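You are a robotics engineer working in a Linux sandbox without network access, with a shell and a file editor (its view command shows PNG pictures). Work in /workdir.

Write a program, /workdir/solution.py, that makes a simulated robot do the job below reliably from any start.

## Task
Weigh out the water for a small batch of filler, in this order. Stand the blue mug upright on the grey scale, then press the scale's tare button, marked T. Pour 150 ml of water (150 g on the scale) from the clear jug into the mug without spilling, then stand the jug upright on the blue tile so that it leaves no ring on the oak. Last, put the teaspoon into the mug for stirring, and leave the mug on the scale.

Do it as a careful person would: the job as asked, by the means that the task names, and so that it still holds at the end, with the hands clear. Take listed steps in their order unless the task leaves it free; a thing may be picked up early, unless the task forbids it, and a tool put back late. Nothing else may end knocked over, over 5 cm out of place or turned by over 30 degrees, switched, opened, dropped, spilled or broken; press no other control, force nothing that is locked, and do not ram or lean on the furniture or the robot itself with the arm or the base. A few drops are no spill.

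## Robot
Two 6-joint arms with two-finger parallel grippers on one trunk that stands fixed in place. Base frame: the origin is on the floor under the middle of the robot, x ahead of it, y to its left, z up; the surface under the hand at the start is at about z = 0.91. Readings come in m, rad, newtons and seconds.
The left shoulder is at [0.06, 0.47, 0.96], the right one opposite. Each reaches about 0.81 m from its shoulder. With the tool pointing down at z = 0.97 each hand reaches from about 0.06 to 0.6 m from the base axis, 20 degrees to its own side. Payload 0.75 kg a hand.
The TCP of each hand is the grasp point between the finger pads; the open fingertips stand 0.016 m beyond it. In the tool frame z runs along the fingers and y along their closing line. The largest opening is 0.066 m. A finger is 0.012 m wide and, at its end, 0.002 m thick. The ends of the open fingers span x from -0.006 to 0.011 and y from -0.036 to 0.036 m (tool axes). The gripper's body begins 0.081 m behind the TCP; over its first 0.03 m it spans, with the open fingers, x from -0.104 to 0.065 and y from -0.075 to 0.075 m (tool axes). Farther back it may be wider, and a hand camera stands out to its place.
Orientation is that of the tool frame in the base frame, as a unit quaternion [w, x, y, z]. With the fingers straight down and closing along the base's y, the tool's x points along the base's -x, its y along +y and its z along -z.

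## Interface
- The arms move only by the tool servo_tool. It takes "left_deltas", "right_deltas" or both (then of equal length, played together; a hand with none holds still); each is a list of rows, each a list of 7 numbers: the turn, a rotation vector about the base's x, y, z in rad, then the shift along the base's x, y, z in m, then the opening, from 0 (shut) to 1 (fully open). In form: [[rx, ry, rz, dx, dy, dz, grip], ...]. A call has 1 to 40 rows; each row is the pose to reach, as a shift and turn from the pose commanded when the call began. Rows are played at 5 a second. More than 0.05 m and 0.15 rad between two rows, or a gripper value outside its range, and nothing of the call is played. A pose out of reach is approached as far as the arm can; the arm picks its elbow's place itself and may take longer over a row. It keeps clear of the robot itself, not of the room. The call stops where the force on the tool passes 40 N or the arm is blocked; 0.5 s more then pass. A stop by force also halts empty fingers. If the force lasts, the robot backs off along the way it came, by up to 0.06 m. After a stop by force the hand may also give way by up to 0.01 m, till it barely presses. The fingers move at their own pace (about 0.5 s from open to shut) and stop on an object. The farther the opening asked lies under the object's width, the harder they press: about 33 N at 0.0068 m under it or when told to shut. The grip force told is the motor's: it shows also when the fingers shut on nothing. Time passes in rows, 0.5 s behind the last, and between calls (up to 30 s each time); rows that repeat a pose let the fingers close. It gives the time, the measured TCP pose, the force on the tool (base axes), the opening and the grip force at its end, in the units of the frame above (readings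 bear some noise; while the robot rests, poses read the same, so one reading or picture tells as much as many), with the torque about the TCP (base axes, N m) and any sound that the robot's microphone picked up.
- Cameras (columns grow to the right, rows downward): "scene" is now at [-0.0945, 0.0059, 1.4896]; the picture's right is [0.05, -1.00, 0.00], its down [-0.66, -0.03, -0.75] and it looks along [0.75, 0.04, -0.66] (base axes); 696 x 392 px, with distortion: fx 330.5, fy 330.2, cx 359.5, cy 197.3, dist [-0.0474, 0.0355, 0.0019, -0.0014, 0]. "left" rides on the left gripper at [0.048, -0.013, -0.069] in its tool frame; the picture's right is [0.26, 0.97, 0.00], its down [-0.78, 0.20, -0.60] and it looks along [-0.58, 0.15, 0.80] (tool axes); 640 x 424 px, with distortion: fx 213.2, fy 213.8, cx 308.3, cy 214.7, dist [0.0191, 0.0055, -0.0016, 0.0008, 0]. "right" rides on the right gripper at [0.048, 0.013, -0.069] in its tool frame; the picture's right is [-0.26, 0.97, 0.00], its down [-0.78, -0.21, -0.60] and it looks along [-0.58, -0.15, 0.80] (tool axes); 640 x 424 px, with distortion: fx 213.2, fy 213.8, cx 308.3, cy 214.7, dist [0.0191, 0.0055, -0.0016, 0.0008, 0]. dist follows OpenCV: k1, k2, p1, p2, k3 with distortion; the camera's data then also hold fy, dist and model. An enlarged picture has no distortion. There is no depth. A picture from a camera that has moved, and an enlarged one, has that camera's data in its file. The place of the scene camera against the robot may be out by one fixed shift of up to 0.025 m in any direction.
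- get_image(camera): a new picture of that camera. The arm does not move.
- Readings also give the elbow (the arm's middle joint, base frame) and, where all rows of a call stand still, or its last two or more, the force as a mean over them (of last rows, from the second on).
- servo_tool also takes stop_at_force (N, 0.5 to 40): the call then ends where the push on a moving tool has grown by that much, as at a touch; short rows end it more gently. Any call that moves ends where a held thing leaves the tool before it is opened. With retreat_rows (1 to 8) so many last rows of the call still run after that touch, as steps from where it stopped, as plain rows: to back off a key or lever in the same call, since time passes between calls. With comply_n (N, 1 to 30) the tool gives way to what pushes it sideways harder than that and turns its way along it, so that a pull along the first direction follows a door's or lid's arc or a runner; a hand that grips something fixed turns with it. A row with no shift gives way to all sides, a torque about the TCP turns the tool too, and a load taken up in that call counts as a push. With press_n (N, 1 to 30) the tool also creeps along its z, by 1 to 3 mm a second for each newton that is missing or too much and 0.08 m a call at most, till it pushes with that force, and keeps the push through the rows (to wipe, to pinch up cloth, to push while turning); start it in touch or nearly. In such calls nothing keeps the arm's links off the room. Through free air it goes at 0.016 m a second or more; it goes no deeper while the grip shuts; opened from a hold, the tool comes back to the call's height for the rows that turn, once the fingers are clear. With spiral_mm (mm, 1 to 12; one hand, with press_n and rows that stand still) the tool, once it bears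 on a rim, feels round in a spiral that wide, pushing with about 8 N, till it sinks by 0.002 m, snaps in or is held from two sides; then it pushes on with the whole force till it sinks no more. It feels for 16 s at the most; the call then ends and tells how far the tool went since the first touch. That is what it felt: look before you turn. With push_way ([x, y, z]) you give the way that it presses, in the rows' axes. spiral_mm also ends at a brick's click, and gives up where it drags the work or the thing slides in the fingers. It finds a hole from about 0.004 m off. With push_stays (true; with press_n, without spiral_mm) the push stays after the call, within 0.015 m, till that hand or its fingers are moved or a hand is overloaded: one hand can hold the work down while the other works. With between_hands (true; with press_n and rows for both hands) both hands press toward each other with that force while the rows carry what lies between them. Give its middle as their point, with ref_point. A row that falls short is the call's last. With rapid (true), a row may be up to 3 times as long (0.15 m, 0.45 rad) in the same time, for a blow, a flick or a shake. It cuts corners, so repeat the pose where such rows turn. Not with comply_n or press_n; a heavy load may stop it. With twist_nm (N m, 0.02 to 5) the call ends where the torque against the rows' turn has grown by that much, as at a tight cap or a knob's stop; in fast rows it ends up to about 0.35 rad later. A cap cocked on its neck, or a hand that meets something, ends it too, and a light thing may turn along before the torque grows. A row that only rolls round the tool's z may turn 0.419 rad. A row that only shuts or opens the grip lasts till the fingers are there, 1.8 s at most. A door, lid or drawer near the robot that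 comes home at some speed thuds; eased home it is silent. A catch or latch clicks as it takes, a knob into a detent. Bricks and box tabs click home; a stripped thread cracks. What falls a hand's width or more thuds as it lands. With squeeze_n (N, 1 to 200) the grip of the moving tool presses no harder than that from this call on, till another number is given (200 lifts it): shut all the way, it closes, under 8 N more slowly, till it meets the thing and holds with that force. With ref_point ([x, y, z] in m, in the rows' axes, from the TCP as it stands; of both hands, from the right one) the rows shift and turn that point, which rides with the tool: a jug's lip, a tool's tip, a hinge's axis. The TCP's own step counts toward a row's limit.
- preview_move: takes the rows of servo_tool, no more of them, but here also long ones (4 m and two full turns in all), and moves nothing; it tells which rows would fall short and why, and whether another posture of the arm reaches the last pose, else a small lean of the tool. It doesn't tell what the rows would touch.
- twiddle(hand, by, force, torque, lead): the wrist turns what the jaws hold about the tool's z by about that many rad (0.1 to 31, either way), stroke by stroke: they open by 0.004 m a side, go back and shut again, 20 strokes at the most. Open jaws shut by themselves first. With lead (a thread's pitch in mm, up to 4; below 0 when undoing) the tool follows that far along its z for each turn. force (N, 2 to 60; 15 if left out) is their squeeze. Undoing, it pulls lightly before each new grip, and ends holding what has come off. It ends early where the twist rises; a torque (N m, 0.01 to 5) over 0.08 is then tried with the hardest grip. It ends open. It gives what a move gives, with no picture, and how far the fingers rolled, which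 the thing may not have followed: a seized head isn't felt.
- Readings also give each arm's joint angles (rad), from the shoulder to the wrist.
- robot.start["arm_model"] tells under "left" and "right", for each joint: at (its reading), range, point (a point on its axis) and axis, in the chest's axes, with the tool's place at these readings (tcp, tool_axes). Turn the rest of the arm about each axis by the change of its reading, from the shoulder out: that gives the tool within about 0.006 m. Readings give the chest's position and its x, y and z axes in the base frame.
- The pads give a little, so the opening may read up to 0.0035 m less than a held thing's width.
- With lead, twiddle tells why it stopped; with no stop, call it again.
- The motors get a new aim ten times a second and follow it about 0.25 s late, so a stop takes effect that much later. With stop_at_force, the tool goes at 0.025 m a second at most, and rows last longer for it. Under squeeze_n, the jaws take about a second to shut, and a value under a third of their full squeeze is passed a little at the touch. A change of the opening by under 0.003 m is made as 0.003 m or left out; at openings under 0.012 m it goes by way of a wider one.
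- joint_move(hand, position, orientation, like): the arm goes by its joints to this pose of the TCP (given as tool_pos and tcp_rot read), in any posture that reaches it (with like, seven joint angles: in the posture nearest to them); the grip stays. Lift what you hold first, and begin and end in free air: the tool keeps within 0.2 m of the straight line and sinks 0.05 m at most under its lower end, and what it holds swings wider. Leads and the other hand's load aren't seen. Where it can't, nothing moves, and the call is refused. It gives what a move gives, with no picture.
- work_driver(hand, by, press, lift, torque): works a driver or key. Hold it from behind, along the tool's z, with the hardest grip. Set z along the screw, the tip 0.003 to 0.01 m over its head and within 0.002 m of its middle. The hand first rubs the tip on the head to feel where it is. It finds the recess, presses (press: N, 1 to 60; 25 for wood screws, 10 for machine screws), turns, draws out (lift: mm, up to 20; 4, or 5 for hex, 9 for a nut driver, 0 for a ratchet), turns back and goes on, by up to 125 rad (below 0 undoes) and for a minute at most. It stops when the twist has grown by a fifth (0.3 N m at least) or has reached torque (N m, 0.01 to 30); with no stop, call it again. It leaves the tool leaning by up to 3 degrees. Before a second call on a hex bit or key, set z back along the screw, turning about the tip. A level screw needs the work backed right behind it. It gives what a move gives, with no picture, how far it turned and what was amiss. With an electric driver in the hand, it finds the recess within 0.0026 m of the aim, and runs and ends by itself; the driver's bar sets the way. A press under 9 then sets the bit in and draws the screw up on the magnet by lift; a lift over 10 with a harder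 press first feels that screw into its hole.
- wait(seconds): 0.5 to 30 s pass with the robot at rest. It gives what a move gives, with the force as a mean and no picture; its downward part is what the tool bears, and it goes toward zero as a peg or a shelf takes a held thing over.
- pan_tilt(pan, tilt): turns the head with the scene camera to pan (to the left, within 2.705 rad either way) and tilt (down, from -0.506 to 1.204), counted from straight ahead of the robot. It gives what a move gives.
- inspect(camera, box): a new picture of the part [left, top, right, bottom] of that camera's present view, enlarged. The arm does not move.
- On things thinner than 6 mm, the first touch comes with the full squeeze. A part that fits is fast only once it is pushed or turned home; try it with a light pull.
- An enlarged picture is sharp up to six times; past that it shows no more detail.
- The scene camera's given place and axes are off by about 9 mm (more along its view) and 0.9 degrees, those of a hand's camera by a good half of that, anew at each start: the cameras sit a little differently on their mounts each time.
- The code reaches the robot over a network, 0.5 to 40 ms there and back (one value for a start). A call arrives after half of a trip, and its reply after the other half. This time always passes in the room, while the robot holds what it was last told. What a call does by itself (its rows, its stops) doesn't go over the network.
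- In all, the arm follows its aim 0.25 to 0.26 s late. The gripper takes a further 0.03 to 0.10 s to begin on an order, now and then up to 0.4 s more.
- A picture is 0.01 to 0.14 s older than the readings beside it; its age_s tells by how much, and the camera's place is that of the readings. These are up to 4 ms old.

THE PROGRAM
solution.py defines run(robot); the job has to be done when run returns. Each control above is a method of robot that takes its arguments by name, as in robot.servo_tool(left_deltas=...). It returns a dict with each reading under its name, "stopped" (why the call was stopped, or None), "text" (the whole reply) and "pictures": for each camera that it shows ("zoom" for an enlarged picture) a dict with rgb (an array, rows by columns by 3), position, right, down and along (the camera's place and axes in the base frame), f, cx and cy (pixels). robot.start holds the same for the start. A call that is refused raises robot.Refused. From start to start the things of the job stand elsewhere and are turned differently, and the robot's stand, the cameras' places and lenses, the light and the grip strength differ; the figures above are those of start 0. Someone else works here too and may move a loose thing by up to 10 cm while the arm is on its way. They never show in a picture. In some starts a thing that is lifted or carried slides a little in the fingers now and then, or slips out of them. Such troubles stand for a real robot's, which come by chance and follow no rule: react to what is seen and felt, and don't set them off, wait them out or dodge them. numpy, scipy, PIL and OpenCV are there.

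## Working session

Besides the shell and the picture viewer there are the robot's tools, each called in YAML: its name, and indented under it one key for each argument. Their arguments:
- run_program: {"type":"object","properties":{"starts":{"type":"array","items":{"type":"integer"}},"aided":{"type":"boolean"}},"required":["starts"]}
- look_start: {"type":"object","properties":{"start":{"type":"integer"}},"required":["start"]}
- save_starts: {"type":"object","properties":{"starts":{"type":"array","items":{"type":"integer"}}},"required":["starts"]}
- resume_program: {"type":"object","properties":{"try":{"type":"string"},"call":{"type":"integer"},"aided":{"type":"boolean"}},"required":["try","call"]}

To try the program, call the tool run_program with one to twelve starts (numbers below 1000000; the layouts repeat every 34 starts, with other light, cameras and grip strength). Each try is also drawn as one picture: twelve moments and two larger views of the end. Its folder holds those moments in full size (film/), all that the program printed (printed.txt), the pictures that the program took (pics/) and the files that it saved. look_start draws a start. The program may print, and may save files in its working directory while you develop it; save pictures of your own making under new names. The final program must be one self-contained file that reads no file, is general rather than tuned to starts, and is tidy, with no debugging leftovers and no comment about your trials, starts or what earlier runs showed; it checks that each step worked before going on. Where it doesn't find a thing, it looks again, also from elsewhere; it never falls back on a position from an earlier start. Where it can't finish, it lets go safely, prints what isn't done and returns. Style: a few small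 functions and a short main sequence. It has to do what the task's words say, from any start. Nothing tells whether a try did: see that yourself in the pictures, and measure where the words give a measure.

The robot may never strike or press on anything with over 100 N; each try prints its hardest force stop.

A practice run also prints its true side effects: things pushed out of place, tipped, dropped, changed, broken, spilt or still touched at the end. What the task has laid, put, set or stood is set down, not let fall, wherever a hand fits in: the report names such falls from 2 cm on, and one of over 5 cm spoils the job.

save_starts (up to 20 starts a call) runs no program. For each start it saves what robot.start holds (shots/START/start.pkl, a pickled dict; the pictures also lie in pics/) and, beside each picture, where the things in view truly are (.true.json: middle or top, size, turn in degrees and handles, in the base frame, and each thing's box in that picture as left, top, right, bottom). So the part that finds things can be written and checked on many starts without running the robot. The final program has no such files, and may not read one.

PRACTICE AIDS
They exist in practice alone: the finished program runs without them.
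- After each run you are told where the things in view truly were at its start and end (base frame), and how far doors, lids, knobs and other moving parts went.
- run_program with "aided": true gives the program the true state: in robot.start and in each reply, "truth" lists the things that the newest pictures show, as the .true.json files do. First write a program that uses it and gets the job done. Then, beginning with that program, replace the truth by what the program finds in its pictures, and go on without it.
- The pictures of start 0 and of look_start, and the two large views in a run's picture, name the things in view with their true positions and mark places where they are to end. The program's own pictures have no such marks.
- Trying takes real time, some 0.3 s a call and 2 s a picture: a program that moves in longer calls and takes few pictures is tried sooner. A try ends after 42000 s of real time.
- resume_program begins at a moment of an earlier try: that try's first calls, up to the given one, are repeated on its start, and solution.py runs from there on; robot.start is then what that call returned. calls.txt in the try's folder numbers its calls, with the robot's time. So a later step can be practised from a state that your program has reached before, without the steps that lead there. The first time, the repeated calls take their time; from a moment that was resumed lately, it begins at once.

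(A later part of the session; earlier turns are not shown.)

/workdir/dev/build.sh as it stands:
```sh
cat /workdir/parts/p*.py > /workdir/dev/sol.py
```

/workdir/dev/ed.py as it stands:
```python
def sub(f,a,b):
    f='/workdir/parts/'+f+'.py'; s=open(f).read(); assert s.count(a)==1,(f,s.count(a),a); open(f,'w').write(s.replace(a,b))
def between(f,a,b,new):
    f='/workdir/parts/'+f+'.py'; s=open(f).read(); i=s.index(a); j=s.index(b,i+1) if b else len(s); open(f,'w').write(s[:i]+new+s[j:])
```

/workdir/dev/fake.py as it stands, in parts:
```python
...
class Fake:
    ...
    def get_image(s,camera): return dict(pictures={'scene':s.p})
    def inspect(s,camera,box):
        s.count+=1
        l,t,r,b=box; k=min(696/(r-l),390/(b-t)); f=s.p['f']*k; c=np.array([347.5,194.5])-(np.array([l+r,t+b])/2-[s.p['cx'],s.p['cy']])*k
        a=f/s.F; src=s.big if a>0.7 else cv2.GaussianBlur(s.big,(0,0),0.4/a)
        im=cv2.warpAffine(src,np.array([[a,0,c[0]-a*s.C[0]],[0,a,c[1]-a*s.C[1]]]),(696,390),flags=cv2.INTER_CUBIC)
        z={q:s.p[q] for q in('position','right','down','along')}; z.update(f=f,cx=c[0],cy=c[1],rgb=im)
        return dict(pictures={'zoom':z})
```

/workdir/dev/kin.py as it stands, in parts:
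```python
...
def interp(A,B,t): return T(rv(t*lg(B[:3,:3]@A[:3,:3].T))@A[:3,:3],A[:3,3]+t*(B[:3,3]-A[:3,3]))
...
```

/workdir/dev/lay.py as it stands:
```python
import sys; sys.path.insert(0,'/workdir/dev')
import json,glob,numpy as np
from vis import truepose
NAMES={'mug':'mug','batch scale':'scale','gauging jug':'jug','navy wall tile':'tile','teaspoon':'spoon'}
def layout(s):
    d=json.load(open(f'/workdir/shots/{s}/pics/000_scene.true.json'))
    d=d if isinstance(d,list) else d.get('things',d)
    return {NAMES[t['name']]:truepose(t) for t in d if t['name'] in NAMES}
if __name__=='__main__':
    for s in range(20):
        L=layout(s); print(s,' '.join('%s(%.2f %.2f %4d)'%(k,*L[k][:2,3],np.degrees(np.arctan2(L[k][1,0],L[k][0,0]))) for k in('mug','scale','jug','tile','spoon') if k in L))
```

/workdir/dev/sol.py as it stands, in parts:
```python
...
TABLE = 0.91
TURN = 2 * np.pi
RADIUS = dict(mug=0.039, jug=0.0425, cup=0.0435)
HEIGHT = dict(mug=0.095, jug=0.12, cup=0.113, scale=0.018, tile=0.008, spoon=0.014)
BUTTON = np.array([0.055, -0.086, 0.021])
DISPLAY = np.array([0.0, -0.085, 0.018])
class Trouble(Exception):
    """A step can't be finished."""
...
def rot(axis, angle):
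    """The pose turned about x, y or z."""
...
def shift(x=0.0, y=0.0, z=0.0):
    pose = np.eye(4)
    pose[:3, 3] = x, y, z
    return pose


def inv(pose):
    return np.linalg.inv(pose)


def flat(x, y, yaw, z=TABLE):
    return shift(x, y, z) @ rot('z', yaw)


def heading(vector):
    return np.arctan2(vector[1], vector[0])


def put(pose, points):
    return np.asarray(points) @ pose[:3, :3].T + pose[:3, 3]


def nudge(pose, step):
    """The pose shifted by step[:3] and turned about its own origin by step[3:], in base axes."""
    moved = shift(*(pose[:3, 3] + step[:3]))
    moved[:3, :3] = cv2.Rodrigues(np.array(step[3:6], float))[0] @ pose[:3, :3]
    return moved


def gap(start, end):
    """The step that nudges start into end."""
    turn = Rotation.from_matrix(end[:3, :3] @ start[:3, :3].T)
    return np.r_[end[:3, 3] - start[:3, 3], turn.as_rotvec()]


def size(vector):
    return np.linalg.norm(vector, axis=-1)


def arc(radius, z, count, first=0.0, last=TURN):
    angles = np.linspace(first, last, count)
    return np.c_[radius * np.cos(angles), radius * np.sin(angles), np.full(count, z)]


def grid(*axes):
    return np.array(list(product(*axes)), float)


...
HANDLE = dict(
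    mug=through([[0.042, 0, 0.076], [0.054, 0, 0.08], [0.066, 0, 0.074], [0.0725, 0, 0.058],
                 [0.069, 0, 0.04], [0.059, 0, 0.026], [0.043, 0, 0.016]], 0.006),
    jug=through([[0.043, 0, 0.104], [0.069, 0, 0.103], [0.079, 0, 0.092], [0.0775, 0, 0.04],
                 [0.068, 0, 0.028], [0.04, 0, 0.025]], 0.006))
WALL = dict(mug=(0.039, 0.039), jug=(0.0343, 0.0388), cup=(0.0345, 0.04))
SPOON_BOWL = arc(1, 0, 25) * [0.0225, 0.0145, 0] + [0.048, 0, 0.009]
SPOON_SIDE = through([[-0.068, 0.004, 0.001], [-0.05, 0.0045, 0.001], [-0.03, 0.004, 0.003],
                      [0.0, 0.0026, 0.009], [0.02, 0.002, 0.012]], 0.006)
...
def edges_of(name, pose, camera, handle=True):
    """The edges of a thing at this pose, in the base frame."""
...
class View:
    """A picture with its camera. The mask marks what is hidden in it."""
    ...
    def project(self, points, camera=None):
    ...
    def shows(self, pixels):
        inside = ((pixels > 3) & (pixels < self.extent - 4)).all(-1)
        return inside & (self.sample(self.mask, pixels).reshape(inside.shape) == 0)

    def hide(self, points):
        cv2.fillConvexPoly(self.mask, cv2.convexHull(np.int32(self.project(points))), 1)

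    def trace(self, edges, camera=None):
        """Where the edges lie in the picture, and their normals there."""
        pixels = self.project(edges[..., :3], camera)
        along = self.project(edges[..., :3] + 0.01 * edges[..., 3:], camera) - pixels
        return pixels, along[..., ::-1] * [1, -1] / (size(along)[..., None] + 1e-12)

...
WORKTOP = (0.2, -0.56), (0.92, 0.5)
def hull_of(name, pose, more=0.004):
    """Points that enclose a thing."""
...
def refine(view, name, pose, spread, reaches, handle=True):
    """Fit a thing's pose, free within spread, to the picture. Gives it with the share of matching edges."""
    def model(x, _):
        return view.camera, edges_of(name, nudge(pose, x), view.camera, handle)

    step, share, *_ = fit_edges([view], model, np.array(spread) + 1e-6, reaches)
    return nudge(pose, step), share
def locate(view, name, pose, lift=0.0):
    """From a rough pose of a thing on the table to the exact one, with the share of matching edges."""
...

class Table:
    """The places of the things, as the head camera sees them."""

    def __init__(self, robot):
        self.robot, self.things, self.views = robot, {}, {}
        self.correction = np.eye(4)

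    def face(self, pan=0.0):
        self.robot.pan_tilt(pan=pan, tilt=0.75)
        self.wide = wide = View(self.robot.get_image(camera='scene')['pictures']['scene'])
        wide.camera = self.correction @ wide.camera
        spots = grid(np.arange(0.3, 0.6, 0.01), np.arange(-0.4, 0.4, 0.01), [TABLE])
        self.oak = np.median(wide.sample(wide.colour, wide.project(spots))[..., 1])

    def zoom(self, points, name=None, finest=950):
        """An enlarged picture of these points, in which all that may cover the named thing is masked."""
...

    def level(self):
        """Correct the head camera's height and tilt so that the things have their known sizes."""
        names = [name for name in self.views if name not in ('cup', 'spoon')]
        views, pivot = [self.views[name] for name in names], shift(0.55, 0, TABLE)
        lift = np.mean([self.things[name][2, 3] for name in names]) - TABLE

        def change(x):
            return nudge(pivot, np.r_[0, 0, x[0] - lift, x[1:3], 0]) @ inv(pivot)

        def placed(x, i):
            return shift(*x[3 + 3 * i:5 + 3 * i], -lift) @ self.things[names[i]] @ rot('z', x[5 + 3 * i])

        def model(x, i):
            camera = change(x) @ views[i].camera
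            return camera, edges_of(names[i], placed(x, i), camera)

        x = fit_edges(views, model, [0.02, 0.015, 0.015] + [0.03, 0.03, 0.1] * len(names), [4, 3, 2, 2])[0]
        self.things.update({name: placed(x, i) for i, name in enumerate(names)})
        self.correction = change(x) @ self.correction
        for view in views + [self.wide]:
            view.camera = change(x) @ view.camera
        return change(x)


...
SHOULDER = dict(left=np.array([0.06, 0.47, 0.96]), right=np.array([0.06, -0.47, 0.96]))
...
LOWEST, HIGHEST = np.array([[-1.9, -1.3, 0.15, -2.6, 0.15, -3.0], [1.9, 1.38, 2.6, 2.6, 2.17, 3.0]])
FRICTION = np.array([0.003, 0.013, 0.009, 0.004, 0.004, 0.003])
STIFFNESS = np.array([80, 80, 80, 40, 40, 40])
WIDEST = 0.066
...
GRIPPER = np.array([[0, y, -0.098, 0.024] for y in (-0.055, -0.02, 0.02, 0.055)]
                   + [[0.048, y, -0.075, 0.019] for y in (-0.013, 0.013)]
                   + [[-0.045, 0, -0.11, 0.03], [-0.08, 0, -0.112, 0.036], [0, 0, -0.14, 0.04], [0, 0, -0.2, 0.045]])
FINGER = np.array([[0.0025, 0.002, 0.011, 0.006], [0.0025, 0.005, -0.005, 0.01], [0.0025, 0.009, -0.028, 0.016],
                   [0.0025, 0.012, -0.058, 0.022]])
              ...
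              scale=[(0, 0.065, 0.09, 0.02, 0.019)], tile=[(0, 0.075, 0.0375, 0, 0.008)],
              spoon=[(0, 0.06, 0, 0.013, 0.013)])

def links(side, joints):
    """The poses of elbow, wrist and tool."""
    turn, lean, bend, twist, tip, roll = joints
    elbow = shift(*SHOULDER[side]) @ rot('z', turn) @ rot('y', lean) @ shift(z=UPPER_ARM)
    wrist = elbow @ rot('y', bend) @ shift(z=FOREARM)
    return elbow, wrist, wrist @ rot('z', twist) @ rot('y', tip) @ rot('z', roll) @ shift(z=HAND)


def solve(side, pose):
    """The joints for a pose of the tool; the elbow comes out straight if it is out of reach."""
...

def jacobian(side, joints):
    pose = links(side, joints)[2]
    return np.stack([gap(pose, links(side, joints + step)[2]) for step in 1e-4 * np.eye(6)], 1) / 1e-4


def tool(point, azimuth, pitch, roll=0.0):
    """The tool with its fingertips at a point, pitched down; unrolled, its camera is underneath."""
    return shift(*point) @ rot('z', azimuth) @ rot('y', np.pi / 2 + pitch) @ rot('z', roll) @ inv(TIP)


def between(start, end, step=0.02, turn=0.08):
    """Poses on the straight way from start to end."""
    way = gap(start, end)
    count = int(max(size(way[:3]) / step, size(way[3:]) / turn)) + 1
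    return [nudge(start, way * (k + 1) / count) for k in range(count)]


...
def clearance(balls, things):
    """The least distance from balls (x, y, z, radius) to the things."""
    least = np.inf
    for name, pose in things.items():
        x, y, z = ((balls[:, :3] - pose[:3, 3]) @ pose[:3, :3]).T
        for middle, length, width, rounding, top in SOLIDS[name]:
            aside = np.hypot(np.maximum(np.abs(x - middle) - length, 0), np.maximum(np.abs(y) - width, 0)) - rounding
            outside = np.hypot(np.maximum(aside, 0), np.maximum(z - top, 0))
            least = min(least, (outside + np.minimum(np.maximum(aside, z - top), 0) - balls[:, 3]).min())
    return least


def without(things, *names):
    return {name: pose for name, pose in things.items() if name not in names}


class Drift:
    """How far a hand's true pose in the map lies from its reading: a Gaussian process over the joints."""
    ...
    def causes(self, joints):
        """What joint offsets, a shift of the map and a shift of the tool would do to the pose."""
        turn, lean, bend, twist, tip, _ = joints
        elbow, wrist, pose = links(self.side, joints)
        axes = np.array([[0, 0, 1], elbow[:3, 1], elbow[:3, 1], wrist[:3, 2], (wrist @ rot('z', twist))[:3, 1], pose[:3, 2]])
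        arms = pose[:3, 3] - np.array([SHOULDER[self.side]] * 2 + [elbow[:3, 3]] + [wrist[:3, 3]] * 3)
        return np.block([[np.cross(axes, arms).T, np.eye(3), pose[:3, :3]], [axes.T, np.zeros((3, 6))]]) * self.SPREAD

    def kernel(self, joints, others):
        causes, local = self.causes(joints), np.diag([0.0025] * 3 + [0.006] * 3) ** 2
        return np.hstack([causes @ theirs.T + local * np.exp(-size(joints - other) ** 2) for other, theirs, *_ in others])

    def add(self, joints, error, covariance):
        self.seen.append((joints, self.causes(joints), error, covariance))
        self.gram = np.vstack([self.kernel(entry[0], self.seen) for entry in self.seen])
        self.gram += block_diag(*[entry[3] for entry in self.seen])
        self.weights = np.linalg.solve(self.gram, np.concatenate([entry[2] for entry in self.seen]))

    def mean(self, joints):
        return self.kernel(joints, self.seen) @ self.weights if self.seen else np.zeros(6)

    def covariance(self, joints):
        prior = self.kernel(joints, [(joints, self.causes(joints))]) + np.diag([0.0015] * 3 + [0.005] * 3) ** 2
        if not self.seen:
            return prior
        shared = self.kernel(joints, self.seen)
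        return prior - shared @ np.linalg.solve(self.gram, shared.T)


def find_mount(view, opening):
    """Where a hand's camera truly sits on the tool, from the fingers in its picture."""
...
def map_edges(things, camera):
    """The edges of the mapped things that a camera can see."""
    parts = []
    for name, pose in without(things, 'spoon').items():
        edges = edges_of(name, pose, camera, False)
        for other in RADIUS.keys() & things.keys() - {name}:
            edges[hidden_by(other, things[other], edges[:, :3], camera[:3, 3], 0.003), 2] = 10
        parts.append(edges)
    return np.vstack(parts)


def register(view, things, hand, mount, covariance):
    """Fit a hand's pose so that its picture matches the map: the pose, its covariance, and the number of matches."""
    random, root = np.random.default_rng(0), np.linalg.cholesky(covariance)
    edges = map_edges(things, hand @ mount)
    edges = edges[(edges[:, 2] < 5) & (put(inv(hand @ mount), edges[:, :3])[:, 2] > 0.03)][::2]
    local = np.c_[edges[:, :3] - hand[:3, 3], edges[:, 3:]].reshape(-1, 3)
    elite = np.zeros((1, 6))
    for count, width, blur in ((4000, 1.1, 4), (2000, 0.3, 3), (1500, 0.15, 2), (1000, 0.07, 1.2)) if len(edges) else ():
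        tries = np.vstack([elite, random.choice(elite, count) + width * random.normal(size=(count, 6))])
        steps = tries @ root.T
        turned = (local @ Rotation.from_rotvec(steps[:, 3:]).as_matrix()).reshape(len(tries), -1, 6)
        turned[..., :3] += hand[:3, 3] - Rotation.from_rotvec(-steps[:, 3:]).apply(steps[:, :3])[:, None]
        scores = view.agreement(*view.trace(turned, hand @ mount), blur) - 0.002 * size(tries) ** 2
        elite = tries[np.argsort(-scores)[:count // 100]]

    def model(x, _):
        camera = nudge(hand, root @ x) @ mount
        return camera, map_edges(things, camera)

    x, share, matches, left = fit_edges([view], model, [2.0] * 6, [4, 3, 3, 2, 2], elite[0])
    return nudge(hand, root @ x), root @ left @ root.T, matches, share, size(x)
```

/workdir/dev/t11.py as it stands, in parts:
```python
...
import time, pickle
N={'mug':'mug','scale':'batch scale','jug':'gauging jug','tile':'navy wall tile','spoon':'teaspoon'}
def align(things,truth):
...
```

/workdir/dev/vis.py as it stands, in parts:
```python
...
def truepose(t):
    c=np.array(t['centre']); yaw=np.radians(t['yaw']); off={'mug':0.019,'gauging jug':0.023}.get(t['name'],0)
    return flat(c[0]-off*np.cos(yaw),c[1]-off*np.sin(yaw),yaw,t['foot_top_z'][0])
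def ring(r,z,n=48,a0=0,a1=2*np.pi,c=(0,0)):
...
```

View /workdir/pics/m.png

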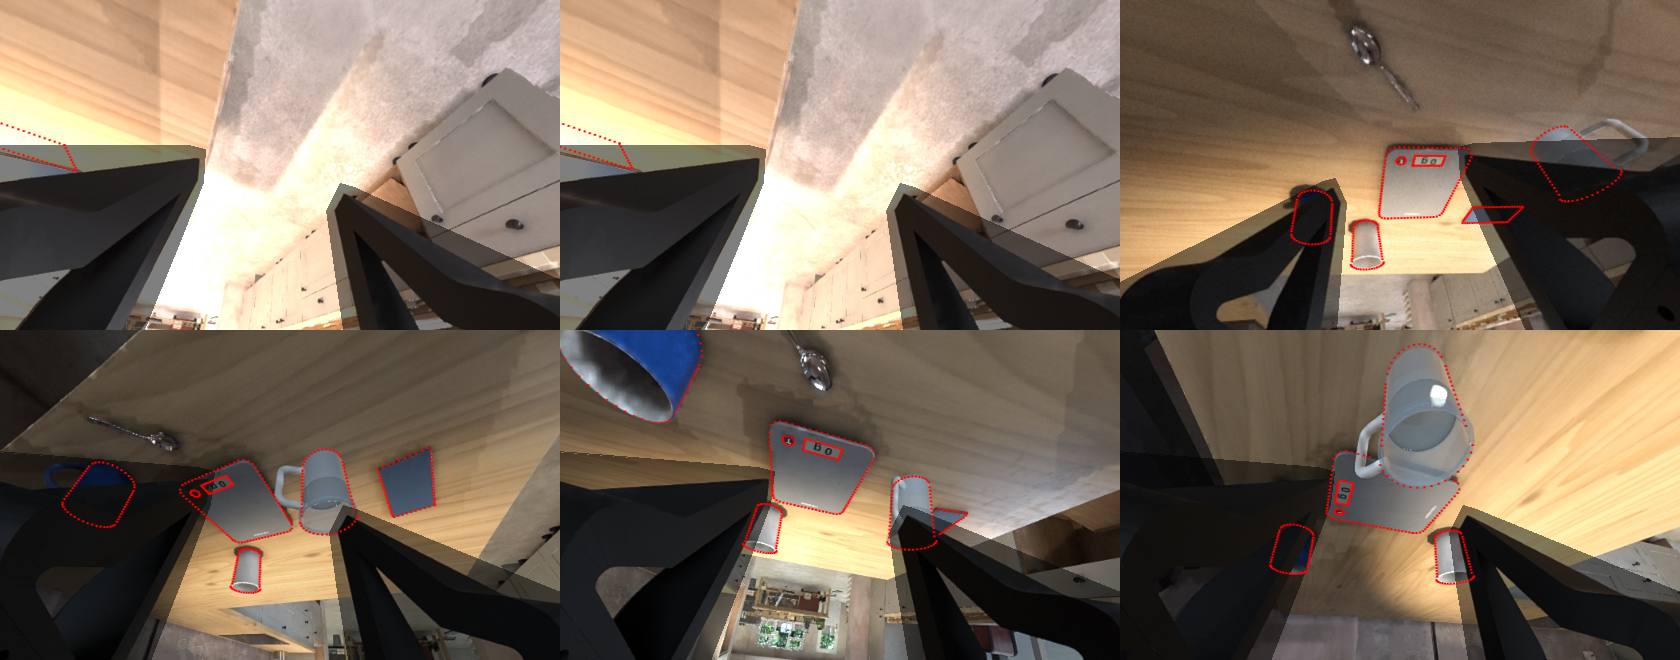

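```bash
cd /workdir; python3 - <<'E'
import sys; sys.path.insert(0,'dev')
from ed import *
sub('p4',"np.diag([0.0025] * 3 + [0.006] * 3) ** 2","np.diag([0.004] * 3 + [0.009] * 3) ** 2")
sub('p4',"    for name, pose in without(things, 'spoon').items():\n        edges = edges_of(name, pose, camera, False)","    for name, pose in things.items():\n        edges = edges_of(name, pose, camera)")
sub('p4',"    return nudge(hand, root @ x), root @ left @ root.T, matches, share, size(x)","    return nudge(hand, root @ x), root @ left @ root.T, matches * (share > 0.3)")
sub('p4',"              spoon=[(0, 0.06, 0, 0.013, 0.013)])","              spoon=[(0, 0.06, 0, 0.013, 0.013)], trunk=[(0, 0, 0.05, 0.15, 0.8)])")
sub('p3','''        return view

    def search''','''        for arm in self.arms:
            view.hide_balls(arm.balls())
        return view

    def search''')
sub('p3',"self.robot, self.things, self.views = robot, {}, {}","self.robot, self.things, self.views, self.arms = robot, {}, {}, []")
sub('p2','''    def trace(self''','''    def hide_balls(self, balls):
        depths = put(inv(self.camera), balls[:, :3])[:, 2]
        for pixel, radius, depth in zip(self.project(balls[:, :3]), balls[:, 3], depths):
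            if depth > 0.1:
                cv2.circle(self.mask, (int(pixel[0]), int(pixel[1])), int(self.focal[0] * (radius + 0.003) / depth), 1, -1)

    def trace(self''')
E
cat > parts/p5.py <<'E'


def skin(name):
    """Points all over a thing, in its own frame."""
    if name == 'spoon':
        return np.vstack([SPOON_BOWL[::3], SPOON_SIDE[::3] * [1, 0, 1]])
    foot, top = WALL[name]
    rings = [arc(foot + (top - foot) * k + 0.001, HEIGHT[name] * k, 17) for k in np.linspace(0, 1, 9)]
    return np.vstack(rings + [HANDLE[name][::2] * [1.07, 1, 1]])


SKIN = {name: skin(name) for name in ('mug', 'jug', 'spoon')}


class Arm:
    """One arm. Its poses are true poses in the map; it makes up for its own drift, sag and friction."""

    def __init__(self, robot, side, table):
        self.robot, self.side, self.table, self.reply = robot, side, table, robot.start
        self.sent = self.reading()
        self.goal, self.sag, self.slack = solve(side, self.sent), np.zeros(6), np.zeros(6)
        self.drift, self.offset = Drift(side), np.zeros(6)
        self.opening, self.load, self.hold = self.width(), None, np.eye(4)
        view = View(robot.start['pictures'][side])
        view.camera = inv(self.sent) @ view.camera
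        self.mount = find_mount(view, self.opening)
        table.arms.append(self)

    def width(self):
        return self.reply[self.side + '_grip_width']

    def reading(self):
        pose = shift(*self.reply[self.side + '_tool_pos'])
        pose[:3, :3] = Rotation.from_quat(np.roll(self.reply[self.side + '_tcp_rot'], -1)).as_matrix()
        return pose

    def pose(self, joints=None):
        joints = solve(self.side, self.reading()) if joints is None else joints
        return nudge(links(self.side, joints)[2], self.drift.mean(joints))

    def joints_for(self, pose):
        return solve(self.side, nudge(pose, -self.drift.mean(solve(self.side, nudge(pose, -self.offset)))))

    def balls(self, pose=None, opening=None):
        """Balls that enclose the fingers (the first eight), the hand and the forearm."""
        pose, opening = self.pose() if pose is None else pose, self.width() if opening is None else opening
        fingers = FINGER + [0, opening / 2, 0, 0]
        local = np.vstack([fingers, fingers * [1, -1, 1, 1], GRIPPER])
        elbow, wrist, _ = links(self.side, solve(self.side, pose))
        forearm = np.c_[np.linspace(wrist[:3, 3], elbow[:3, 3], 7)[1:], np.full(6, 0.04)]
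        return np.vstack([np.c_[put(pose, local[:, :3]), local[:, 3]], forearm])

    def ease(self, poses):
        """How far the joints stay from their limits over these poses, a radian counting as 0.1 m."""
        joints = np.array([solve(self.side, nudge(pose, -self.offset)) for pose in poses])
        return 0.1 * min((joints - LOWEST).min(), (HIGHEST - joints).min())

    def room(self, poses, things, opening, touched=(), load=None, hold=None):
        """The least margin over these poses, up to 0.035 m. Fingers and load may meet what is touched."""
        least = min(self.ease(poses), 0.035)
        if least < -0.01:
            return least
        balls = np.array([self.balls(pose, opening) for pose in poses])
        ends, rest = balls[:, :8].reshape(-1, 4), balls[:, 8:].reshape(-1, 4)
        if load:
            points = np.vstack([put(pose @ hold, SKIN[load]) for pose in poses])
            ends = np.vstack([ends, np.c_[points, np.zeros(len(points))]])
        low = rest if 'table' in touched else np.vstack([ends, rest])
        things = dict(without(things, load), trunk=flat(-0.05, 0, 0))
        return min(least, clearance(rest, things), clearance(ends, without(things, *touched)),
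                   (low[:, 2] - low[:, 3]).min() - TABLE)

    def play(self, goals, push=0.0, **options):
        """Move through these joint positions; push is a force, in newtons, to bear down with."""
        aims, lead = [self.sent], self.sag - push * jacobian(self.side, goals[-1])[2] / STIFFNESS
        for goal in goals:
            self.slack, self.goal = np.clip(self.slack + 4 * (goal - self.goal), -FRICTION, FRICTION), goal
            joints = np.clip(goal + lead + self.slack, LOWEST - 0.03, HIGHEST + 0.02)
            aims += between(aims[-1], links(self.side, joints)[2], 0.045, 0.14)
        for first in range(1, len(aims), 40):
            part = aims[first:first + 40]
            rows = [np.r_[np.roll(gap(self.sent, aim), 3), min(1, self.opening / WIDEST)].tolist() for aim in part]
            self.reply, self.sent = self.robot.servo_tool(**{self.side + '_deltas': rows}, **options), part[-1]
            if self.reply['stopped'] or 'out of reach' in self.reply['text']:
                self.goal = solve(self.side, self.reading())
                self.sent = links(self.side, self.goal + self.sag + self.slack)[2]
                raise Trouble(f"the {self.side} arm was stopped: {self.reply['stopped'] or 'out of reach'}")

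    def settle(self, within=0.0015):
        """Work off what the soft joints still lack of their goal."""
        for _ in range(5):
            miss = gap(self.reading(), links(self.side, self.goal)[2])
            if size(miss[:3]) < within and size(miss[3:]) < 10 * within:
                return
            lack = self.goal - solve(self.side, self.reading())
            onward = self.slack * np.sign(lack) > 0.8 * FRICTION
            self.sag = np.clip(self.sag + 0.9 * lack * (onward | (np.abs(lack) > FRICTION)), -0.09, 0.09)
            self.slack = np.where(np.abs(lack) > 0.002, np.sign(lack) * FRICTION, self.slack)
            self.play([self.goal])

    def follow(self, poses, step=0.015, within=0.0015):
        """Move on straight lines through these poses."""
        way = [self.pose(self.goal)]
        for pose in poses:
            way += between(way[-1], pose, step, 4 * step)
        self.play([self.joints_for(pose) for pose in way[1:]])
        self.settle(within)

    def ways_to(self, target):
        """Ways to a pose, lower ones first. A vessel stays upright on them."""
        start = self.pose(self.goal)
        for rise in (0, 0.025, 0.05, 0.08, 0.12, 0.16):
            ends, top = [], max(start[2, 3], target[2, 3]) + rise
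            for pose in (start, target):
                lift, outward = min(top - pose[2, 3], 2 * rise), pose[:2, 3] - SHOULDER[self.side][:2]
                ends.append(shift(*(-0.35 * lift * outward / size(outward)), lift) @ pose)
            if self.load in RADIUS:
                across = between(*ends, 0.015, 0.06)
            else:
                first, last = (np.clip(self.joints_for(pose), LOWEST + 0.1, HIGHEST - 0.1) for pose in ends)
                count = int(max(np.abs(last - first)[:3].sum() / 0.07, np.abs(last - first).max() / 0.12)) + 2
                across = [self.pose(joints) for joints in np.linspace(first, last, count)]
            yield between(start, ends[0]) * (rise > 0) + across + between(ends[1], target)

    def travel(self, target, within=0.003):
        """Go to a pose by the lowest way that keeps clear of everything."""
        def room(poses):
            return self.room(poses, self.table.things, self.width(), (), self.load, self.hold)

        enough = min(0.028, room([self.pose(self.goal)]), room([target])) - 0.004
        best = (-1, None)
        for way in self.ways_to(target):
            goals = [self.joints_for(pose) for pose in way]
            if np.abs(np.diff([self.goal] + goals, axis=0)).max() < 0.5:
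                best = max(best, (room(way), goals), key=lambda entry: entry[0])
            if best[0] > enough:
                break
        if best[0] < min(enough, 0.004):
            raise Trouble(f'the {self.side} arm has no clear way')
        self.play(best[1])
        self.settle(within)

    def grip(self, opening):
        self.opening = opening
        self.play([self.goal])

    def park(self):
        side = np.sign(SHOULDER[self.side][1])
        self.travel(tool([0.3, 0.52 * side, 1.175], 0.15 * side, 1.25), 0.02)

    def view(self, box=None):
        """A picture from the hand's camera, or an enlarged part of it, with the fingers masked."""
        if box is None:
            view = View(self.robot.get_image(camera=self.side)['pictures'][self.side])
        else:
            view = View(self.robot.inspect(camera=self.side, box=box)['pictures']['zoom'])
        view.camera = self.mount
        for side in (-1, 1):
            view.hide([[0.0025 + across * (0.008 + 0.25 * back), side * (self.width() / 2 - 0.002 + out * (0.007 + 0.33 * back)),
                        0.019 - back] for across, out, back in grid((-1, 1), (0, 1), (0, 0.03, 0.075))])
        view.camera = self.pose() @ self.mount
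        return view

    def look(self):
        """Find the hand's true pose from what its camera sees of the map. Gives the picture, or None."""
        view, joints = self.view(), solve(self.side, self.reading())
        pose, spread, matches = register(view, self.table.things, self.pose(), self.mount, self.drift.covariance(joints))
        if matches < 50:
            return None
        self.drift.add(joints, gap(self.reading(), pose), 16 * spread + np.diag([0.0008] * 3 + [0.003] * 3) ** 2)
        self.offset, view.camera = self.drift.mean(joints) * [1, 1, 1, 0, 0, 0], pose @ self.mount
        return view

    def track(self):
        """Find how the load truly sits in the hand, from the head camera. True if it is there."""
        guess = self.pose() @ self.hold
        view, pivot = self.table.zoom(hull_of(self.load, guess, 0.04)), guess @ shift(0.03, 0, 0.08)
        spread = np.diag([0.004, 0.004, 0.003, 0.04, 0.04, 0.04]) ** 2
        fitted, _, matches = register(view, {self.load: guess}, pivot, inv(pivot) @ view.camera, spread)
        if matches >= 25:
            self.hold = inv(self.pose()) @ pivot @ inv(fitted) @ guess
        return matches >= 25
E
cat > parts/p6.py <<'E'


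# ------------------------------------------------------------------------------------- planning

def grasps(name, kind):
    """Ways to hold a thing, in its own frame: (tool pose, opening to come with, merit)."""
    if kind == 'handle':
        tip = dict(mug=(0.047, 0, 0.05), jug=(0.047, 0, 0.07))[name]
        return [(tool(tip, np.pi, pitch), 0.04, -0.01 * abs(pitch - 0.75)) for pitch in (0.45, 0.6, 0.75, 0.9)]
    if kind == 'stem':
        return [(tool((-0.022, 0, 0.001), turn, pitch), 0.03, -0.02 * abs(pitch - 1.5))
                for turn, pitch in grid((0, np.pi), (1.0, 1.2, 1.4, 1.57, 1.75))]
    return [(rot('z', angle) @ tool((0.0365, way * 0.011 / np.tan(pitch), HEIGHT[name] - 0.022), way * np.pi / 2, pitch),
             0.03, 0.012 * min(pitch - 1.1, 0))
            for angle, way, pitch in grid(np.linspace(1.25, TURN - 1.25, 13), (-1, 1), (0.8, 1.0, 1.2, 1.45))]


def backed(pose, distance):
    """The pose from which the tool comes in: back along its fingers and up."""
    way = np.array([0, 0, 1]) - pose[:3, 2]
    return shift(*(distance * way / size(way))) @ pose


def best(options, what):
    """The plan with the highest score among (margin, merit, plan), of those with a margin at all."""
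    usable = [(margin + merit, plan) for margin, merit, plan in options if margin > 0.002]
    if not usable:
        raise Trouble(f'there is no way to {what}')
    return max(usable, key=lambda entry: entry[0])[1]


def pick_room(arm, name, grasp, opening):
    pose = arm.table.things[name] @ grasp
    return arm.room([pose, backed(pose, 0.08), shift(z=0.04) @ pose], arm.table.things, opening, (name, 'table'))


def place_room(arm, name, grasp, place, support):
    pose, things = place @ grasp, arm.table.things
    return arm.room([pose, shift(z=0.035) @ pose], things, 0.03, (support, 'table'), name, inv(grasp))


def transfers(arm, name, kind, places, support):
    """Options to take a thing to one of these places, each a pair of pose and merit."""
    for grasp, opening, merit in grasps(name, kind):
        start, first = arm.table.things[name] @ grasp, pick_room(arm, name, grasp, opening)
        for place, worth in places if first > 0.002 else ():
            sweep = abs(gap(start, place @ grasp)[5])
            if sweep < 2.6 and arm.ease([place @ grasp]) > 0.002:
                way = [shift(z=0.03) @ pose for pose in between(start, place @ grasp, 0.2, 0.5)]
                if np.abs(np.diff([solve(arm.side, pose) for pose in [start] + way], axis=0)).max() < 1.5:
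                    margin = min(first, arm.ease(way), place_room(arm, name, grasp, place, support))
                    yield margin, merit + worth - 0.002 * sweep, (arm, grasp, opening, place)


def mug_places(scale):
    """Places on the scale: near its middle, in reach of both arms, the handle off display and button."""
    def cost(spot):
        left, right = (size((put(scale, spot) - SHOULDER[side])[:2]) for side in ('left', 'right'))
        return size(spot[:2] - [0, 0.012]) + 3 * max(left - 0.74, 0) + 3 * max(right - 0.68, 0)

    spot = min(grid(np.arange(-5, 6) * 0.007, np.arange(-2, 9) * 0.007, [HEIGHT['scale']]), key=cost)
    places = [shift(*spot) @ rot('z', yaw) for yaw in np.arange(0, TURN, TURN / 16)]
    return [(scale @ place, 0.2 * min(min(size(put(place, [0.07, 0, 0]) - mark) for mark in (BUTTON, DISPLAY)) - 0.1, 0))
            for place in places]


def presses(arms, things):
    """Options to press the tare button with the lowest corner of the shut fingers."""
    button = put(things['scale'], BUTTON)
    for arm, swing, pitch, roll in product(arms, np.arange(-4, 5) * 0.3, np.arange(0.65, 1.6, 0.13), (0, -0.7, 0.7)):
        pose = tool(button, heading(button - SHOULDER[arm.side]) + swing, pitch, roll)
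        pose = pose @ shift(*(np.tanh(4 * pose[2, :2]) * [0.004, 0.002]))
        yield arm.room([pose, backed(pose, 0.05)], things, 0, ('scale', 'table')), 0.012 * pitch - 0.003 * abs(roll), (arm, pose)


def pouring(mug, way, lip, tilt):
    """The jug's pose, tilted toward the heading way over the part of its rim at the angle lip from its handle."""
    back = np.interp(tilt, [0, 0.6, 0.85], [0.062, 0.017, 0.01])
    steep = max(tilt, 0.6)
    over = (0.014 + (RADIUS['mug'] - min(back, 0.017)) * np.cos(steep)) / np.sin(steep)
    return (flat(*mug[:2, 3], way, mug[2, 3] + HEIGHT['mug'] + over) @ shift(-back) @ rot('y', tilt)
            @ shift(-0.039, 0, -HEIGHT['jug']) @ rot('z', -lip))


def pours(arm, hold):
    """Options (way, lip) to pour from the jug as it is held."""
    things = arm.table.things
    outward = heading(things['mug'][:3, 3] - SHOULDER[arm.side])
    for swing, lip in grid(np.arange(-6, 7) * 0.2, (-2.1, -1.85, -1.57, -1.3, 1.3, 1.57, 1.85, 2.1)):
        way = outward + swing + np.pi + lip
        poses = [pouring(things['mug'], way, lip, tilt) @ inv(hold) for tilt in (0, 0.3, 0.6, 0.85, 1.1, 1.4)]
        if arm.ease(poses) > 0.002 and np.abs(np.diff([solve(arm.side, pose) for pose in poses], axis=0)).max() < 1.0:
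            jug = np.vstack([put(pose @ hold, SKIN['jug']) for pose in poses])
            near = clearance(np.c_[jug, np.zeros(len(jug))], dict(mug=things['mug']))
            margin = arm.room(poses, things, 0.01, ('mug',), 'jug', hold)
            yield margin if near > 0.009 else -1, -0.01 * abs(abs(lip) - 1.57) - 0.003 * abs(swing), (way, lip)


def tile_places(arm, hold):
    """Options to stand the jug, as it is held, on the tile."""
    tile = arm.table.things['tile']
    outward = heading(tile[:3, 3] - SHOULDER[arm.side])
    for along, swing in grid(np.arange(-3, 4) * 0.01, np.arange(-5, 6) * 0.2):
        place = flat(*put(tile, [along, 0, 0])[:2], outward + np.pi + swing, TABLE + HEIGHT['tile'])
        yield place_room(arm, 'jug', inv(hold), place, 'tile'), -0.3 * abs(along) - 0.005 * abs(swing), place


def dips(arm, hold):
    """Options to stand the spoon, as it is held, in the mug: the tool's pose and the way that the spoon points."""
    things = arm.table.things
    mug = things['mug']
    outward = heading(mug[:3, 3] - SHOULDER[arm.side])
    facing = heading(inv(hold)[:3, 2] * [0, 0, 1] + [0, 0, 0])
    for swing, lean in grid(np.arange(-4, 5) * 0.25, (-0.25, -0.12, 0, 0.12, 0.25)):
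        spoon = (flat(*mug[:2, 3], outward + swing, mug[2, 3] + 0.055) @ rot('y', np.pi / 2 + lean) @ rot('x', np.pi)
                 @ shift(-0.027, 0, -0.008))
        spoon = spoon if (spoon @ inv(hold))[:2, 2] @ (spoon[:2, 3] - SHOULDER[arm.side][:2]) > 0 else spoon @ shift(z=0.016) @ rot('x', np.pi)
        pose = spoon @ inv(hold)
        poses = [pose, shift(z=0.05) @ pose, shift(z=0.115) @ pose, backed(pose, 0.05)]
        yield arm.room(poses, things, 0.02, ('mug', 'scale'), 'spoon', hold), -0.003 * abs(swing) - 0.01 * abs(lean), pose
E
sed -i '/facing = heading(inv(hold)/d' parts/p6.py; sh dev/build.sh
cat > dev/t18.py <<'E'
import sys; sys.path.insert(0,'/workdir/dev')
from sol import *
import sol, time, pickle
from lay import layout
class Dummy(Arm):
    def __init__(s,side,table):
        s.side,s.table=side,table; s.drift,s.offset=Drift(side),np.zeros(6); s.load=None; s.hold=np.eye(4)
class Tb: pass
def top(options):
    o=[e for e in options if e[0]>0.002]
    return max(o,key=lambda e:e[0]+e[1]) if o else (-1,0,None)
def pit(P): return np.degrees(np.arcsin(-P[2,2]))
def one(s):
    t=Tb(); t.things=T=layout(s); T['cup']=flat(T['scale'][0,3]+0.19,T['scale'][1,3]-0.09,0); L,R=Dummy('left',t),Dummy('right',t); t0=time.time(); out='%2d'%s
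    pl=mug_places(T['scale']); m,_,p=top(transfers(R,'mug','rim',pl,'scale')); m2,_,p2=top(transfers(R,'mug','handle',pl,'scale'))
    out+=' spot%s mug %2.0f p%2.0f (h %2.0f)'%((1000*(inv(T['scale'])@pl[0][0])[:2,3]).round(),1000*m,pit(p[1]) if p else 0,1000*max(m2,0))
    T['mug']=p[3] if p else pl[0][0]
    m,_,p=top(presses([L,R],T)); out+=' tare %2.0f %s p%2.0f'%(1000*m,p[0].side[0] if p else '-',pit(p[1]) if p else 0)
    out+=' jug'
    for g,o,me in grasps('jug','handle'):
        out+=' (%2.0f %2.0f %2.0f)'%tuple(1000*max(0,x) for x in(pick_room(L,'jug',g,o),top(pours(L,inv(g)))[0],top(tile_places(L,inv(g)))[0]))
    T['jug']=top(tile_places(L,inv(grasps('jug','handle')[0][0])))[2]
    o=[]
    for a in(L,R):
        for g,op,me in grasps('spoon','stem'):
            m=pick_room(a,'spoon',g,op)
            if m>0.002: d=top(dips(a,inv(g))); o.append((min(m,d[0]),me+d[1],(a,g,d[2])))
    m,_,p=top(o); out+=' spoon %2.0f %s p%2.0f p%2.0f'%(1000*m,p[0].side[0],pit(p[1]),pit(p[2])) if p else ' spoon none'
    print(out,'%.0fs'%(time.time()-t0),flush=True)
if __name__=='__main__':
    from multiprocessing import Pool
    Pool(2).map(one,range(20),1)
E
OMP_NUM_THREADS=1 python3 dev/t18.py | sort -n
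```

```text
 0 spot[-0. 14.] mug 35 p57 (h 35) tare 21 l p45 jug (15 31 35) (35 31 35) (35 31 34) (35 31 35) spoon 30 r p80 p17 1s
 1 spot[-35. -14.] mug 15 p46 (h  0) tare 35 r p74 jug (20 28 35) (17  0 35) (29  0 35) (35  0 10) spoon 27 r p90 p-0 1s
 2 spot[35. 56.] mug 32 p46 (h  0) tare 35 l p89 jug (35 35 35) (35 35 35) (35 35 35) (35 33 35) spoon 31 l p90 p14 1s
 3 spot[ 21. -14.] mug 32 p46 (h 33) tare 33 r p60 jug (10 31 35) (14 31 35) (18 31 35) (22 31 35) spoon 30 r p80 p17 1s
 4 spot[-35. -14.] mug -1000 p 0 (h  0) tare 24 r p37 jug (11 31 35) ( 8 31 35) (20 31 35) (35  0 35) spoon 27 l p90 p-7 1s
 5 spot[ 28. -14.] mug 32 p46 (h 35) tare 31 r p60 jug ( 0 31 35) ( 0 31 35) ( 0 31 35) ( 0 31 35) spoon 30 r p80 p17 1s
 6 spot[21.  7.] mug 32 p46 (h  4) tare 35 l p67 jug ( 0 31 35) ( 0 31 35) ( 0 31 35) ( 0 31 35) spoon 21 l p90 p-0 2s
 7 spot[ 0. 14.] mug 32 p46 (h  0) tare 35 r p74 jug (31 31 35) (31 31 35) (35 31 35) (35 31 35) spoon 30 r p80 p17 1s
 8 spot[ 28. -14.] mug -1000 p 0 (h  0) tare 31 r p60 jug ( 7 31 35) ( 9 31 35) (11 30 35) (14  0 35) spoon 27 r p90 p-0 1s
 9 spot[35. 56.] mug 20 p46 (h  0) tare 35 l p89 jug (33 34 35) (35 34 35) (35 35 35) (35 35 35) spoon 27 l p90 p-0 1s
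10 spot[ 0. 14.] mug 32 p46 (h 35) tare 35 r p74 jug (35 31 35) (35 31 35) (35 31 35) (35 31 35) spoon 26 l p90 p-7 1s
11 spot[-14.  35.] mug 32 p46 (h 35) tare 35 l p52 jug (17 31 35) (23 31 35) (28 31 35) (34 31 35) spoon 30 r p80 p17 1s
12 spot[ 0. 14.] mug 32 p46 (h 35) tare 35 l p60 jug (23 30 35) (31 31 35) (35 31 35) (35  0 35) spoon 27 r p90 p-0 1s
13 spot[-0. 14.] mug 35 p57 (h  0) tare 35 r p60 jug ( 0 31 35) ( 0 31 35) ( 0 31 35) ( 0  0 35) spoon 30 r p80 p17 1s
14 spot[-0. 14.] mug 32 p57 (h 35) tare 35 r p60 jug (27 31 35) (35 31 35) (35 31 35) (35 31 35) spoon 14 r p80 p-10 1s
15 spot[ 0. 14.] mug 35 p69 (h 12) tare 35 r p60 jug ( 0 31 35) ( 0 31 35) ( 0 31 35) ( 0 31 35) spoon 30 r p80 p17 2s
16 spot[ 0. 14.] mug 32 p46 (h  0) tare 35 r p74 jug (25 31 35) (35 31 35) (35 31 35) (35 31 35) spoon 30 r p80 p17 1s
17 spot[-35. -14.] mug 32 p46 (h  0) tare 35 r p74 jug (24 30 35) (35 31 35) (35  0 33) (35  0 29) spoon 30 r p80 p17 1s
18 spot[-35. -14.] mug -1000 p 0 (h 35) tare 24 r p37 jug (35 31 35) (35 31 35) (35 31 35) (35 31 35) spoon 31 l p90 p14 1s
19 spot[-35. -14.] mug 35 p69 (h 35) tare 35 r p74 jug ( 0 31 35) ( 0 31 35) ( 0  0 35) ( 0  0 34) spoon 30 r p80 p17 2s
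```

```bash
cd /workdir; python3 - <<'E'
import sys; sys.path.insert(0,'dev')
from ed import *
sub('p5',"        aims, lead = [self.sent], self.sag - push * jacobian(self.side, goals[-1])[2] / STIFFNESS\n","        aims, lift = [self.sent], WEIGHT.get(self.load, 0) - push\n")
sub('p5',"            joints = np.clip(goal + lead + self.slack, LOWEST - 0.03, HIGHEST + 0.02)","            lead = self.sag + self.slack + lift * levers(self.side, goal)[2] / STIFFNESS\n            joints = np.clip(goal + lead, LOWEST - 0.03, HIGHEST + 0.02)")
between('p4','def jacobian','def tool','''def levers(side, joints):
    """The Jacobian of the tool's pose."""
    elbow, wrist, pose = links(side, joints)
    axes = np.array([[0, 0, 1], elbow[:3, 1], elbow[:3, 1], wrist[:3, 2], (wrist @ rot('z', joints[3]))[:3, 1], pose[:3, 2]])
    arms = pose[:3, 3] - np.array([SHOULDER[side]] * 2 + [elbow[:3, 3]] + [wrist[:3, 3]] * 3)
    return np.vstack([np.cross(axes, arms).T, axes.T])


''')
between('p4',"        turn, lean, bend, twist, tip, _ = joints\n        elbow, wrist, pose = links(self.side","    def kernel","""        shifts = np.vstack([np.c_[np.eye(3), links(self.side, joints)[2][:3, :3]], np.zeros((3, 6))])
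        return np.c_[levers(self.side, joints), shifts] * self.SPREAD

""")
sub('p1',"BUTTON =","WEIGHT = dict(mug=2.5, jug=3.5, spoon=0.2)\nBUTTON =")
sub('p3','''    def level(self):''','''    def update(self, name):
        """Find a thing again near where it was; True if it is there."""
        pose = self.things[name]
        view = self.zoom(hull_of(name, pose, 0.05 if name in HANDLE else 0.02), name)
        if (match(view, name, pose) or 0) < 0.45:
            pose, share = locate(view, name, pose)
            if share < 0.4:
                return False
            self.things[name] = pose
        return True

    def level(self):''')
sub('p3','class Table:','''def match(view, name, pose):
    """The share of a thing's edges that the picture shows at this pose; None if too few are in sight."""
    if view.shows(view.project(edges_of(name, pose, view.camera)[:, :3])).sum() < 30:
        return None
    return refine(view, name, pose, [0.001] * 3 + [0, 0, 0.02], [3, 2])[1]


class Table:''')
E
cat > parts/p7.py <<'E'


# ---------------------------------------------------------------------------------------- steps

def survey(table, arms):
    for arm in arms:
        arm.park()
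    table.face()
    overview = table.zoom(grid(*zip(*WORKTOP), [TABLE, TABLE + 0.1]))
    for name in ('scale', 'mug', 'jug', 'tile', 'cup', 'spoon'):
        if not table.search(name, overview) and name != 'cup':
            raise Trouble(f'the {name} was not found')
        if name in ('scale', 'tile'):
            overview.camera = table.level() @ overview.camera


def calibrate(arm):
    outward = heading(arm.table.things['scale'][:3, 3] - SHOULDER[arm.side])
    side = np.sign(SHOULDER[arm.side][1])
    for swing in (0.0, 0.5 * side):
        spot = put(flat(*SHOULDER[arm.side][:2], outward - 0.5 * swing), [0.42, 0, 0.225])
        arm.travel(tool(spot, outward + swing, 1.15), 0.02)
        arm.look()
    arm.park()


def confirm(arm, name):
    table = arm.table
    pose, view = table.things[name], arm.look()
    share = match(table.zoom(hull_of(name, pose, 0.045), name), name, pose)
    print('   confirm', name, share, view and match(view, name, pose))


def take(arm, name, grasp, opening):
    pose = arm.table.things[name] @ grasp
    arm.opening = opening
    arm.travel(backed(pose, 0.09))
    for distance in (0.04, 0):
        confirm(arm, name)
        arm.follow([backed(pose, distance)], 0.01)
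    confirm(arm, name)
    arm.grip(0)
    print('   width', arm.width())
    arm.load, arm.hold, arm.free_sag = name, inv(arm.pose()) @ arm.table.things.pop(name), arm.sag
    arm.follow([shift(z=0.035) @ arm.pose(arm.goal)], 0.008)
    print('   track', arm.track())


def release(arm):
    arm.table.things[arm.load] = arm.pose() @ arm.hold
    arm.grip(0.03 if arm.width() < 0.012 else 0.04)
    arm.load = None
    arm.follow([backed(arm.pose(arm.goal), 0.08)], 0.01, 0.02)


def lower(arm, place):
    arm.follow([shift(z=0.006) @ place @ inv(arm.hold)], 0.006)
    arm.sag = arm.free_sag
    for height, push in ((0.002, 0.0), (-0.002, WEIGHT[arm.load] + 1.5)):
        arm.play([arm.joints_for(shift(z=height) @ place @ inv(arm.hold))], push)


def set_down(arm, place):
    name = arm.load
    arm.travel(shift(z=0.03) @ place @ inv(arm.hold))
    arm.track()
    lower(arm, place)
    arm.table.things[name], arm.load = place, None
    arm.grip(0.032)
    arm.follow([backed(arm.pose(arm.goal), 0.08)], 0.01, 0.02)
E
sh dev/build.sh
cat > dev/dbg.py <<'E'
import sys; sys.path.insert(0,'/workdir/dev')
import sol, numpy as np, cv2, pickle
from sol import *
np.set_printoptions(precision=1,suppress=True,linewidth=200)
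N={'mug':'mug','scale':'batch scale','jug':'gauging jug','tile':'navy wall tile','spoon':'teaspoon'}
def tpose(t):
    c=np.array(t['centre']); yaw=np.radians(t['yaw']); off={'mug':0.019,'gauging jug':0.023}.get(t['name'],0)
    return flat(c[0]-off*np.cos(yaw),c[1]-off*np.sin(yaw),yaw,t['foot_top_z'][0])
def truths(robot): return {t['name']:t for t in robot.get_image(camera='scene').get('truth',[])}
def align(things,tr):
    ns=[n for n in('mug','scale','jug','tile') if N[n] in tr]
    A=np.array([things[n][:2,3] for n in ns]); B=np.array([tpose(tr[N[n]])[:2,3] for n in ns])
    a,b=A-A.mean(0),B-B.mean(0); th=np.arctan2((a[:,0]*b[:,1]-a[:,1]*b[:,0]).sum(),(a*b).sum())
    return shift(*B.mean(0))@rot('z',th)@shift(*-A.mean(0))
MID=dict(mug=[.019,0,.0475],jug=[.023,0,.06],spoon=[0,0,.007],scale=[0,0,.009],tile=[0,0,.004])
def compare(robot,A,name,P,tag=''):
    t=truths(robot).get(N[name])
    if t: P=A@P; print('   #',tag,name,'belief-truth',1000*(put(P,MID[name])-t['centre']),'yaw %.0f/%.0f tilt %.1f/%.0f'%(np.degrees(heading(P[:,0])),t['yaw'],np.degrees(np.arccos(min(1,P[2,2]))),t['tilt']))
E
cat > solution.py <<'E'
import sys; sys.path.insert(0,'/workdir/dev')
from dbg import *
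def run(robot):
    table=Table(robot); L,R=arms=[Arm(robot,s,table) for s in('left','right')]
    survey(table,arms); T=table.things; A=align(T,truths(robot)); shots=[]
    st=Arm.settle
    def settle(s,within=0.0015):
        m0=gap(s.reading(),links(s.side,s.goal)[2]); t=s.reply['time']; st(s,within); m=gap(s.reading(),links(s.side,s.goal)[2])
        if within<0.01: print('      settle',1000*m0[:3],'->',1000*m[:3],'%.0fs'%(s.reply['time']-t),'sag',(1000*s.sag).round())
    Arm.settle=settle
    def disp(tag):
        v=table.zoom(put(T['scale'],DISPLAY+grid((-.04,.04),(-.03,.03),[0])),finest=1e4); shots.append((tag,v,T['scale']))
    for a in arms: calibrate(a)
    arm,grasp,opening,place=best(transfers(R,'mug','rim',mug_places(T['scale']),'scale'),'mug')
    take(arm,'mug',grasp,opening); compare(robot,A,'mug',arm.pose()@arm.hold,'lifted')
    set_down(arm,place); compare(robot,A,'mug',place,'placed'); arm.park(); disp('mug')
    arm,pose=best(presses(arms,T),'press'); arm.opening=0; arm.travel(backed(pose,0.05)); arm.look(); arm.follow([shift(z=0.012)@pose]); arm.look(); arm.follow([shift(z=0.006)@pose])
    for f in(0,2,4,6,9):
        arm.play([arm.joints_for(shift(z=-0.002)@pose)],f); b=[t for t in truths(robot).values() if 'button' in t['name']]
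        print('push',f,1000*gap(pose,arm.pose()),arm.reply[arm.side+'_force'],b and b[0]['now'],[l for l in arm.reply['text'].split('\n') if 'sound' in l]); disp('push%d'%f)
    arm.follow([shift(z=0.02)@pose,backed(pose,0.07)],within=0.02); disp('rel'); arm.park(); disp('tared')
    grasp,opening,_=grasps('jug','handle')[2]; take(L,'jug',grasp,opening); compare(robot,A,'jug',L.pose()@L.hold,'lifted')
    way,lip=best(pours(L,L.hold),'pour'); print('way',way,lip)
    L.travel(pouring(T['mug'],way,lip,0)@inv(L.hold)); L.track()
    L.follow([pouring(T['mug'],way,lip,t)@inv(L.hold) for t in(0.2,0.4,0.6)]); compare(robot,A,'jug',L.pose()@L.hold,'before'); print(L.track()); compare(robot,A,'jug',L.pose()@L.hold,'after')
    Arm.settle=st
    for d in np.arange(36,74,1.5):
        L.follow([pouring(T['mug'],way,lip,np.radians(d))@inv(L.hold)],within=0.004); disp('%.1f'%d)
        if d in(48,60,72):
            for k in range(3): robot.wait(seconds=1); disp('w')
            compare(robot,A,'jug',L.pose()@L.hold,'before'); print(L.track()); compare(robot,A,'jug',L.pose()@L.hold,'after')
    pickle.dump(shots,open('shots.pkl','wb'))
    L.follow([pouring(T['mug'],way,lip,t)@inv(L.hold) for t in(1.0,0.8,0.6,0.4,0.2,0)],within=0.01); L.track()
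    place=best(tile_places(L,L.hold),'tile'); set_down(L,place); compare(robot,A,'jug',place,'placed'); L.park(); disp('end')
    pickle.dump(shots,open('shots.pkl','wb'))
E
```

```text
(no output)
```

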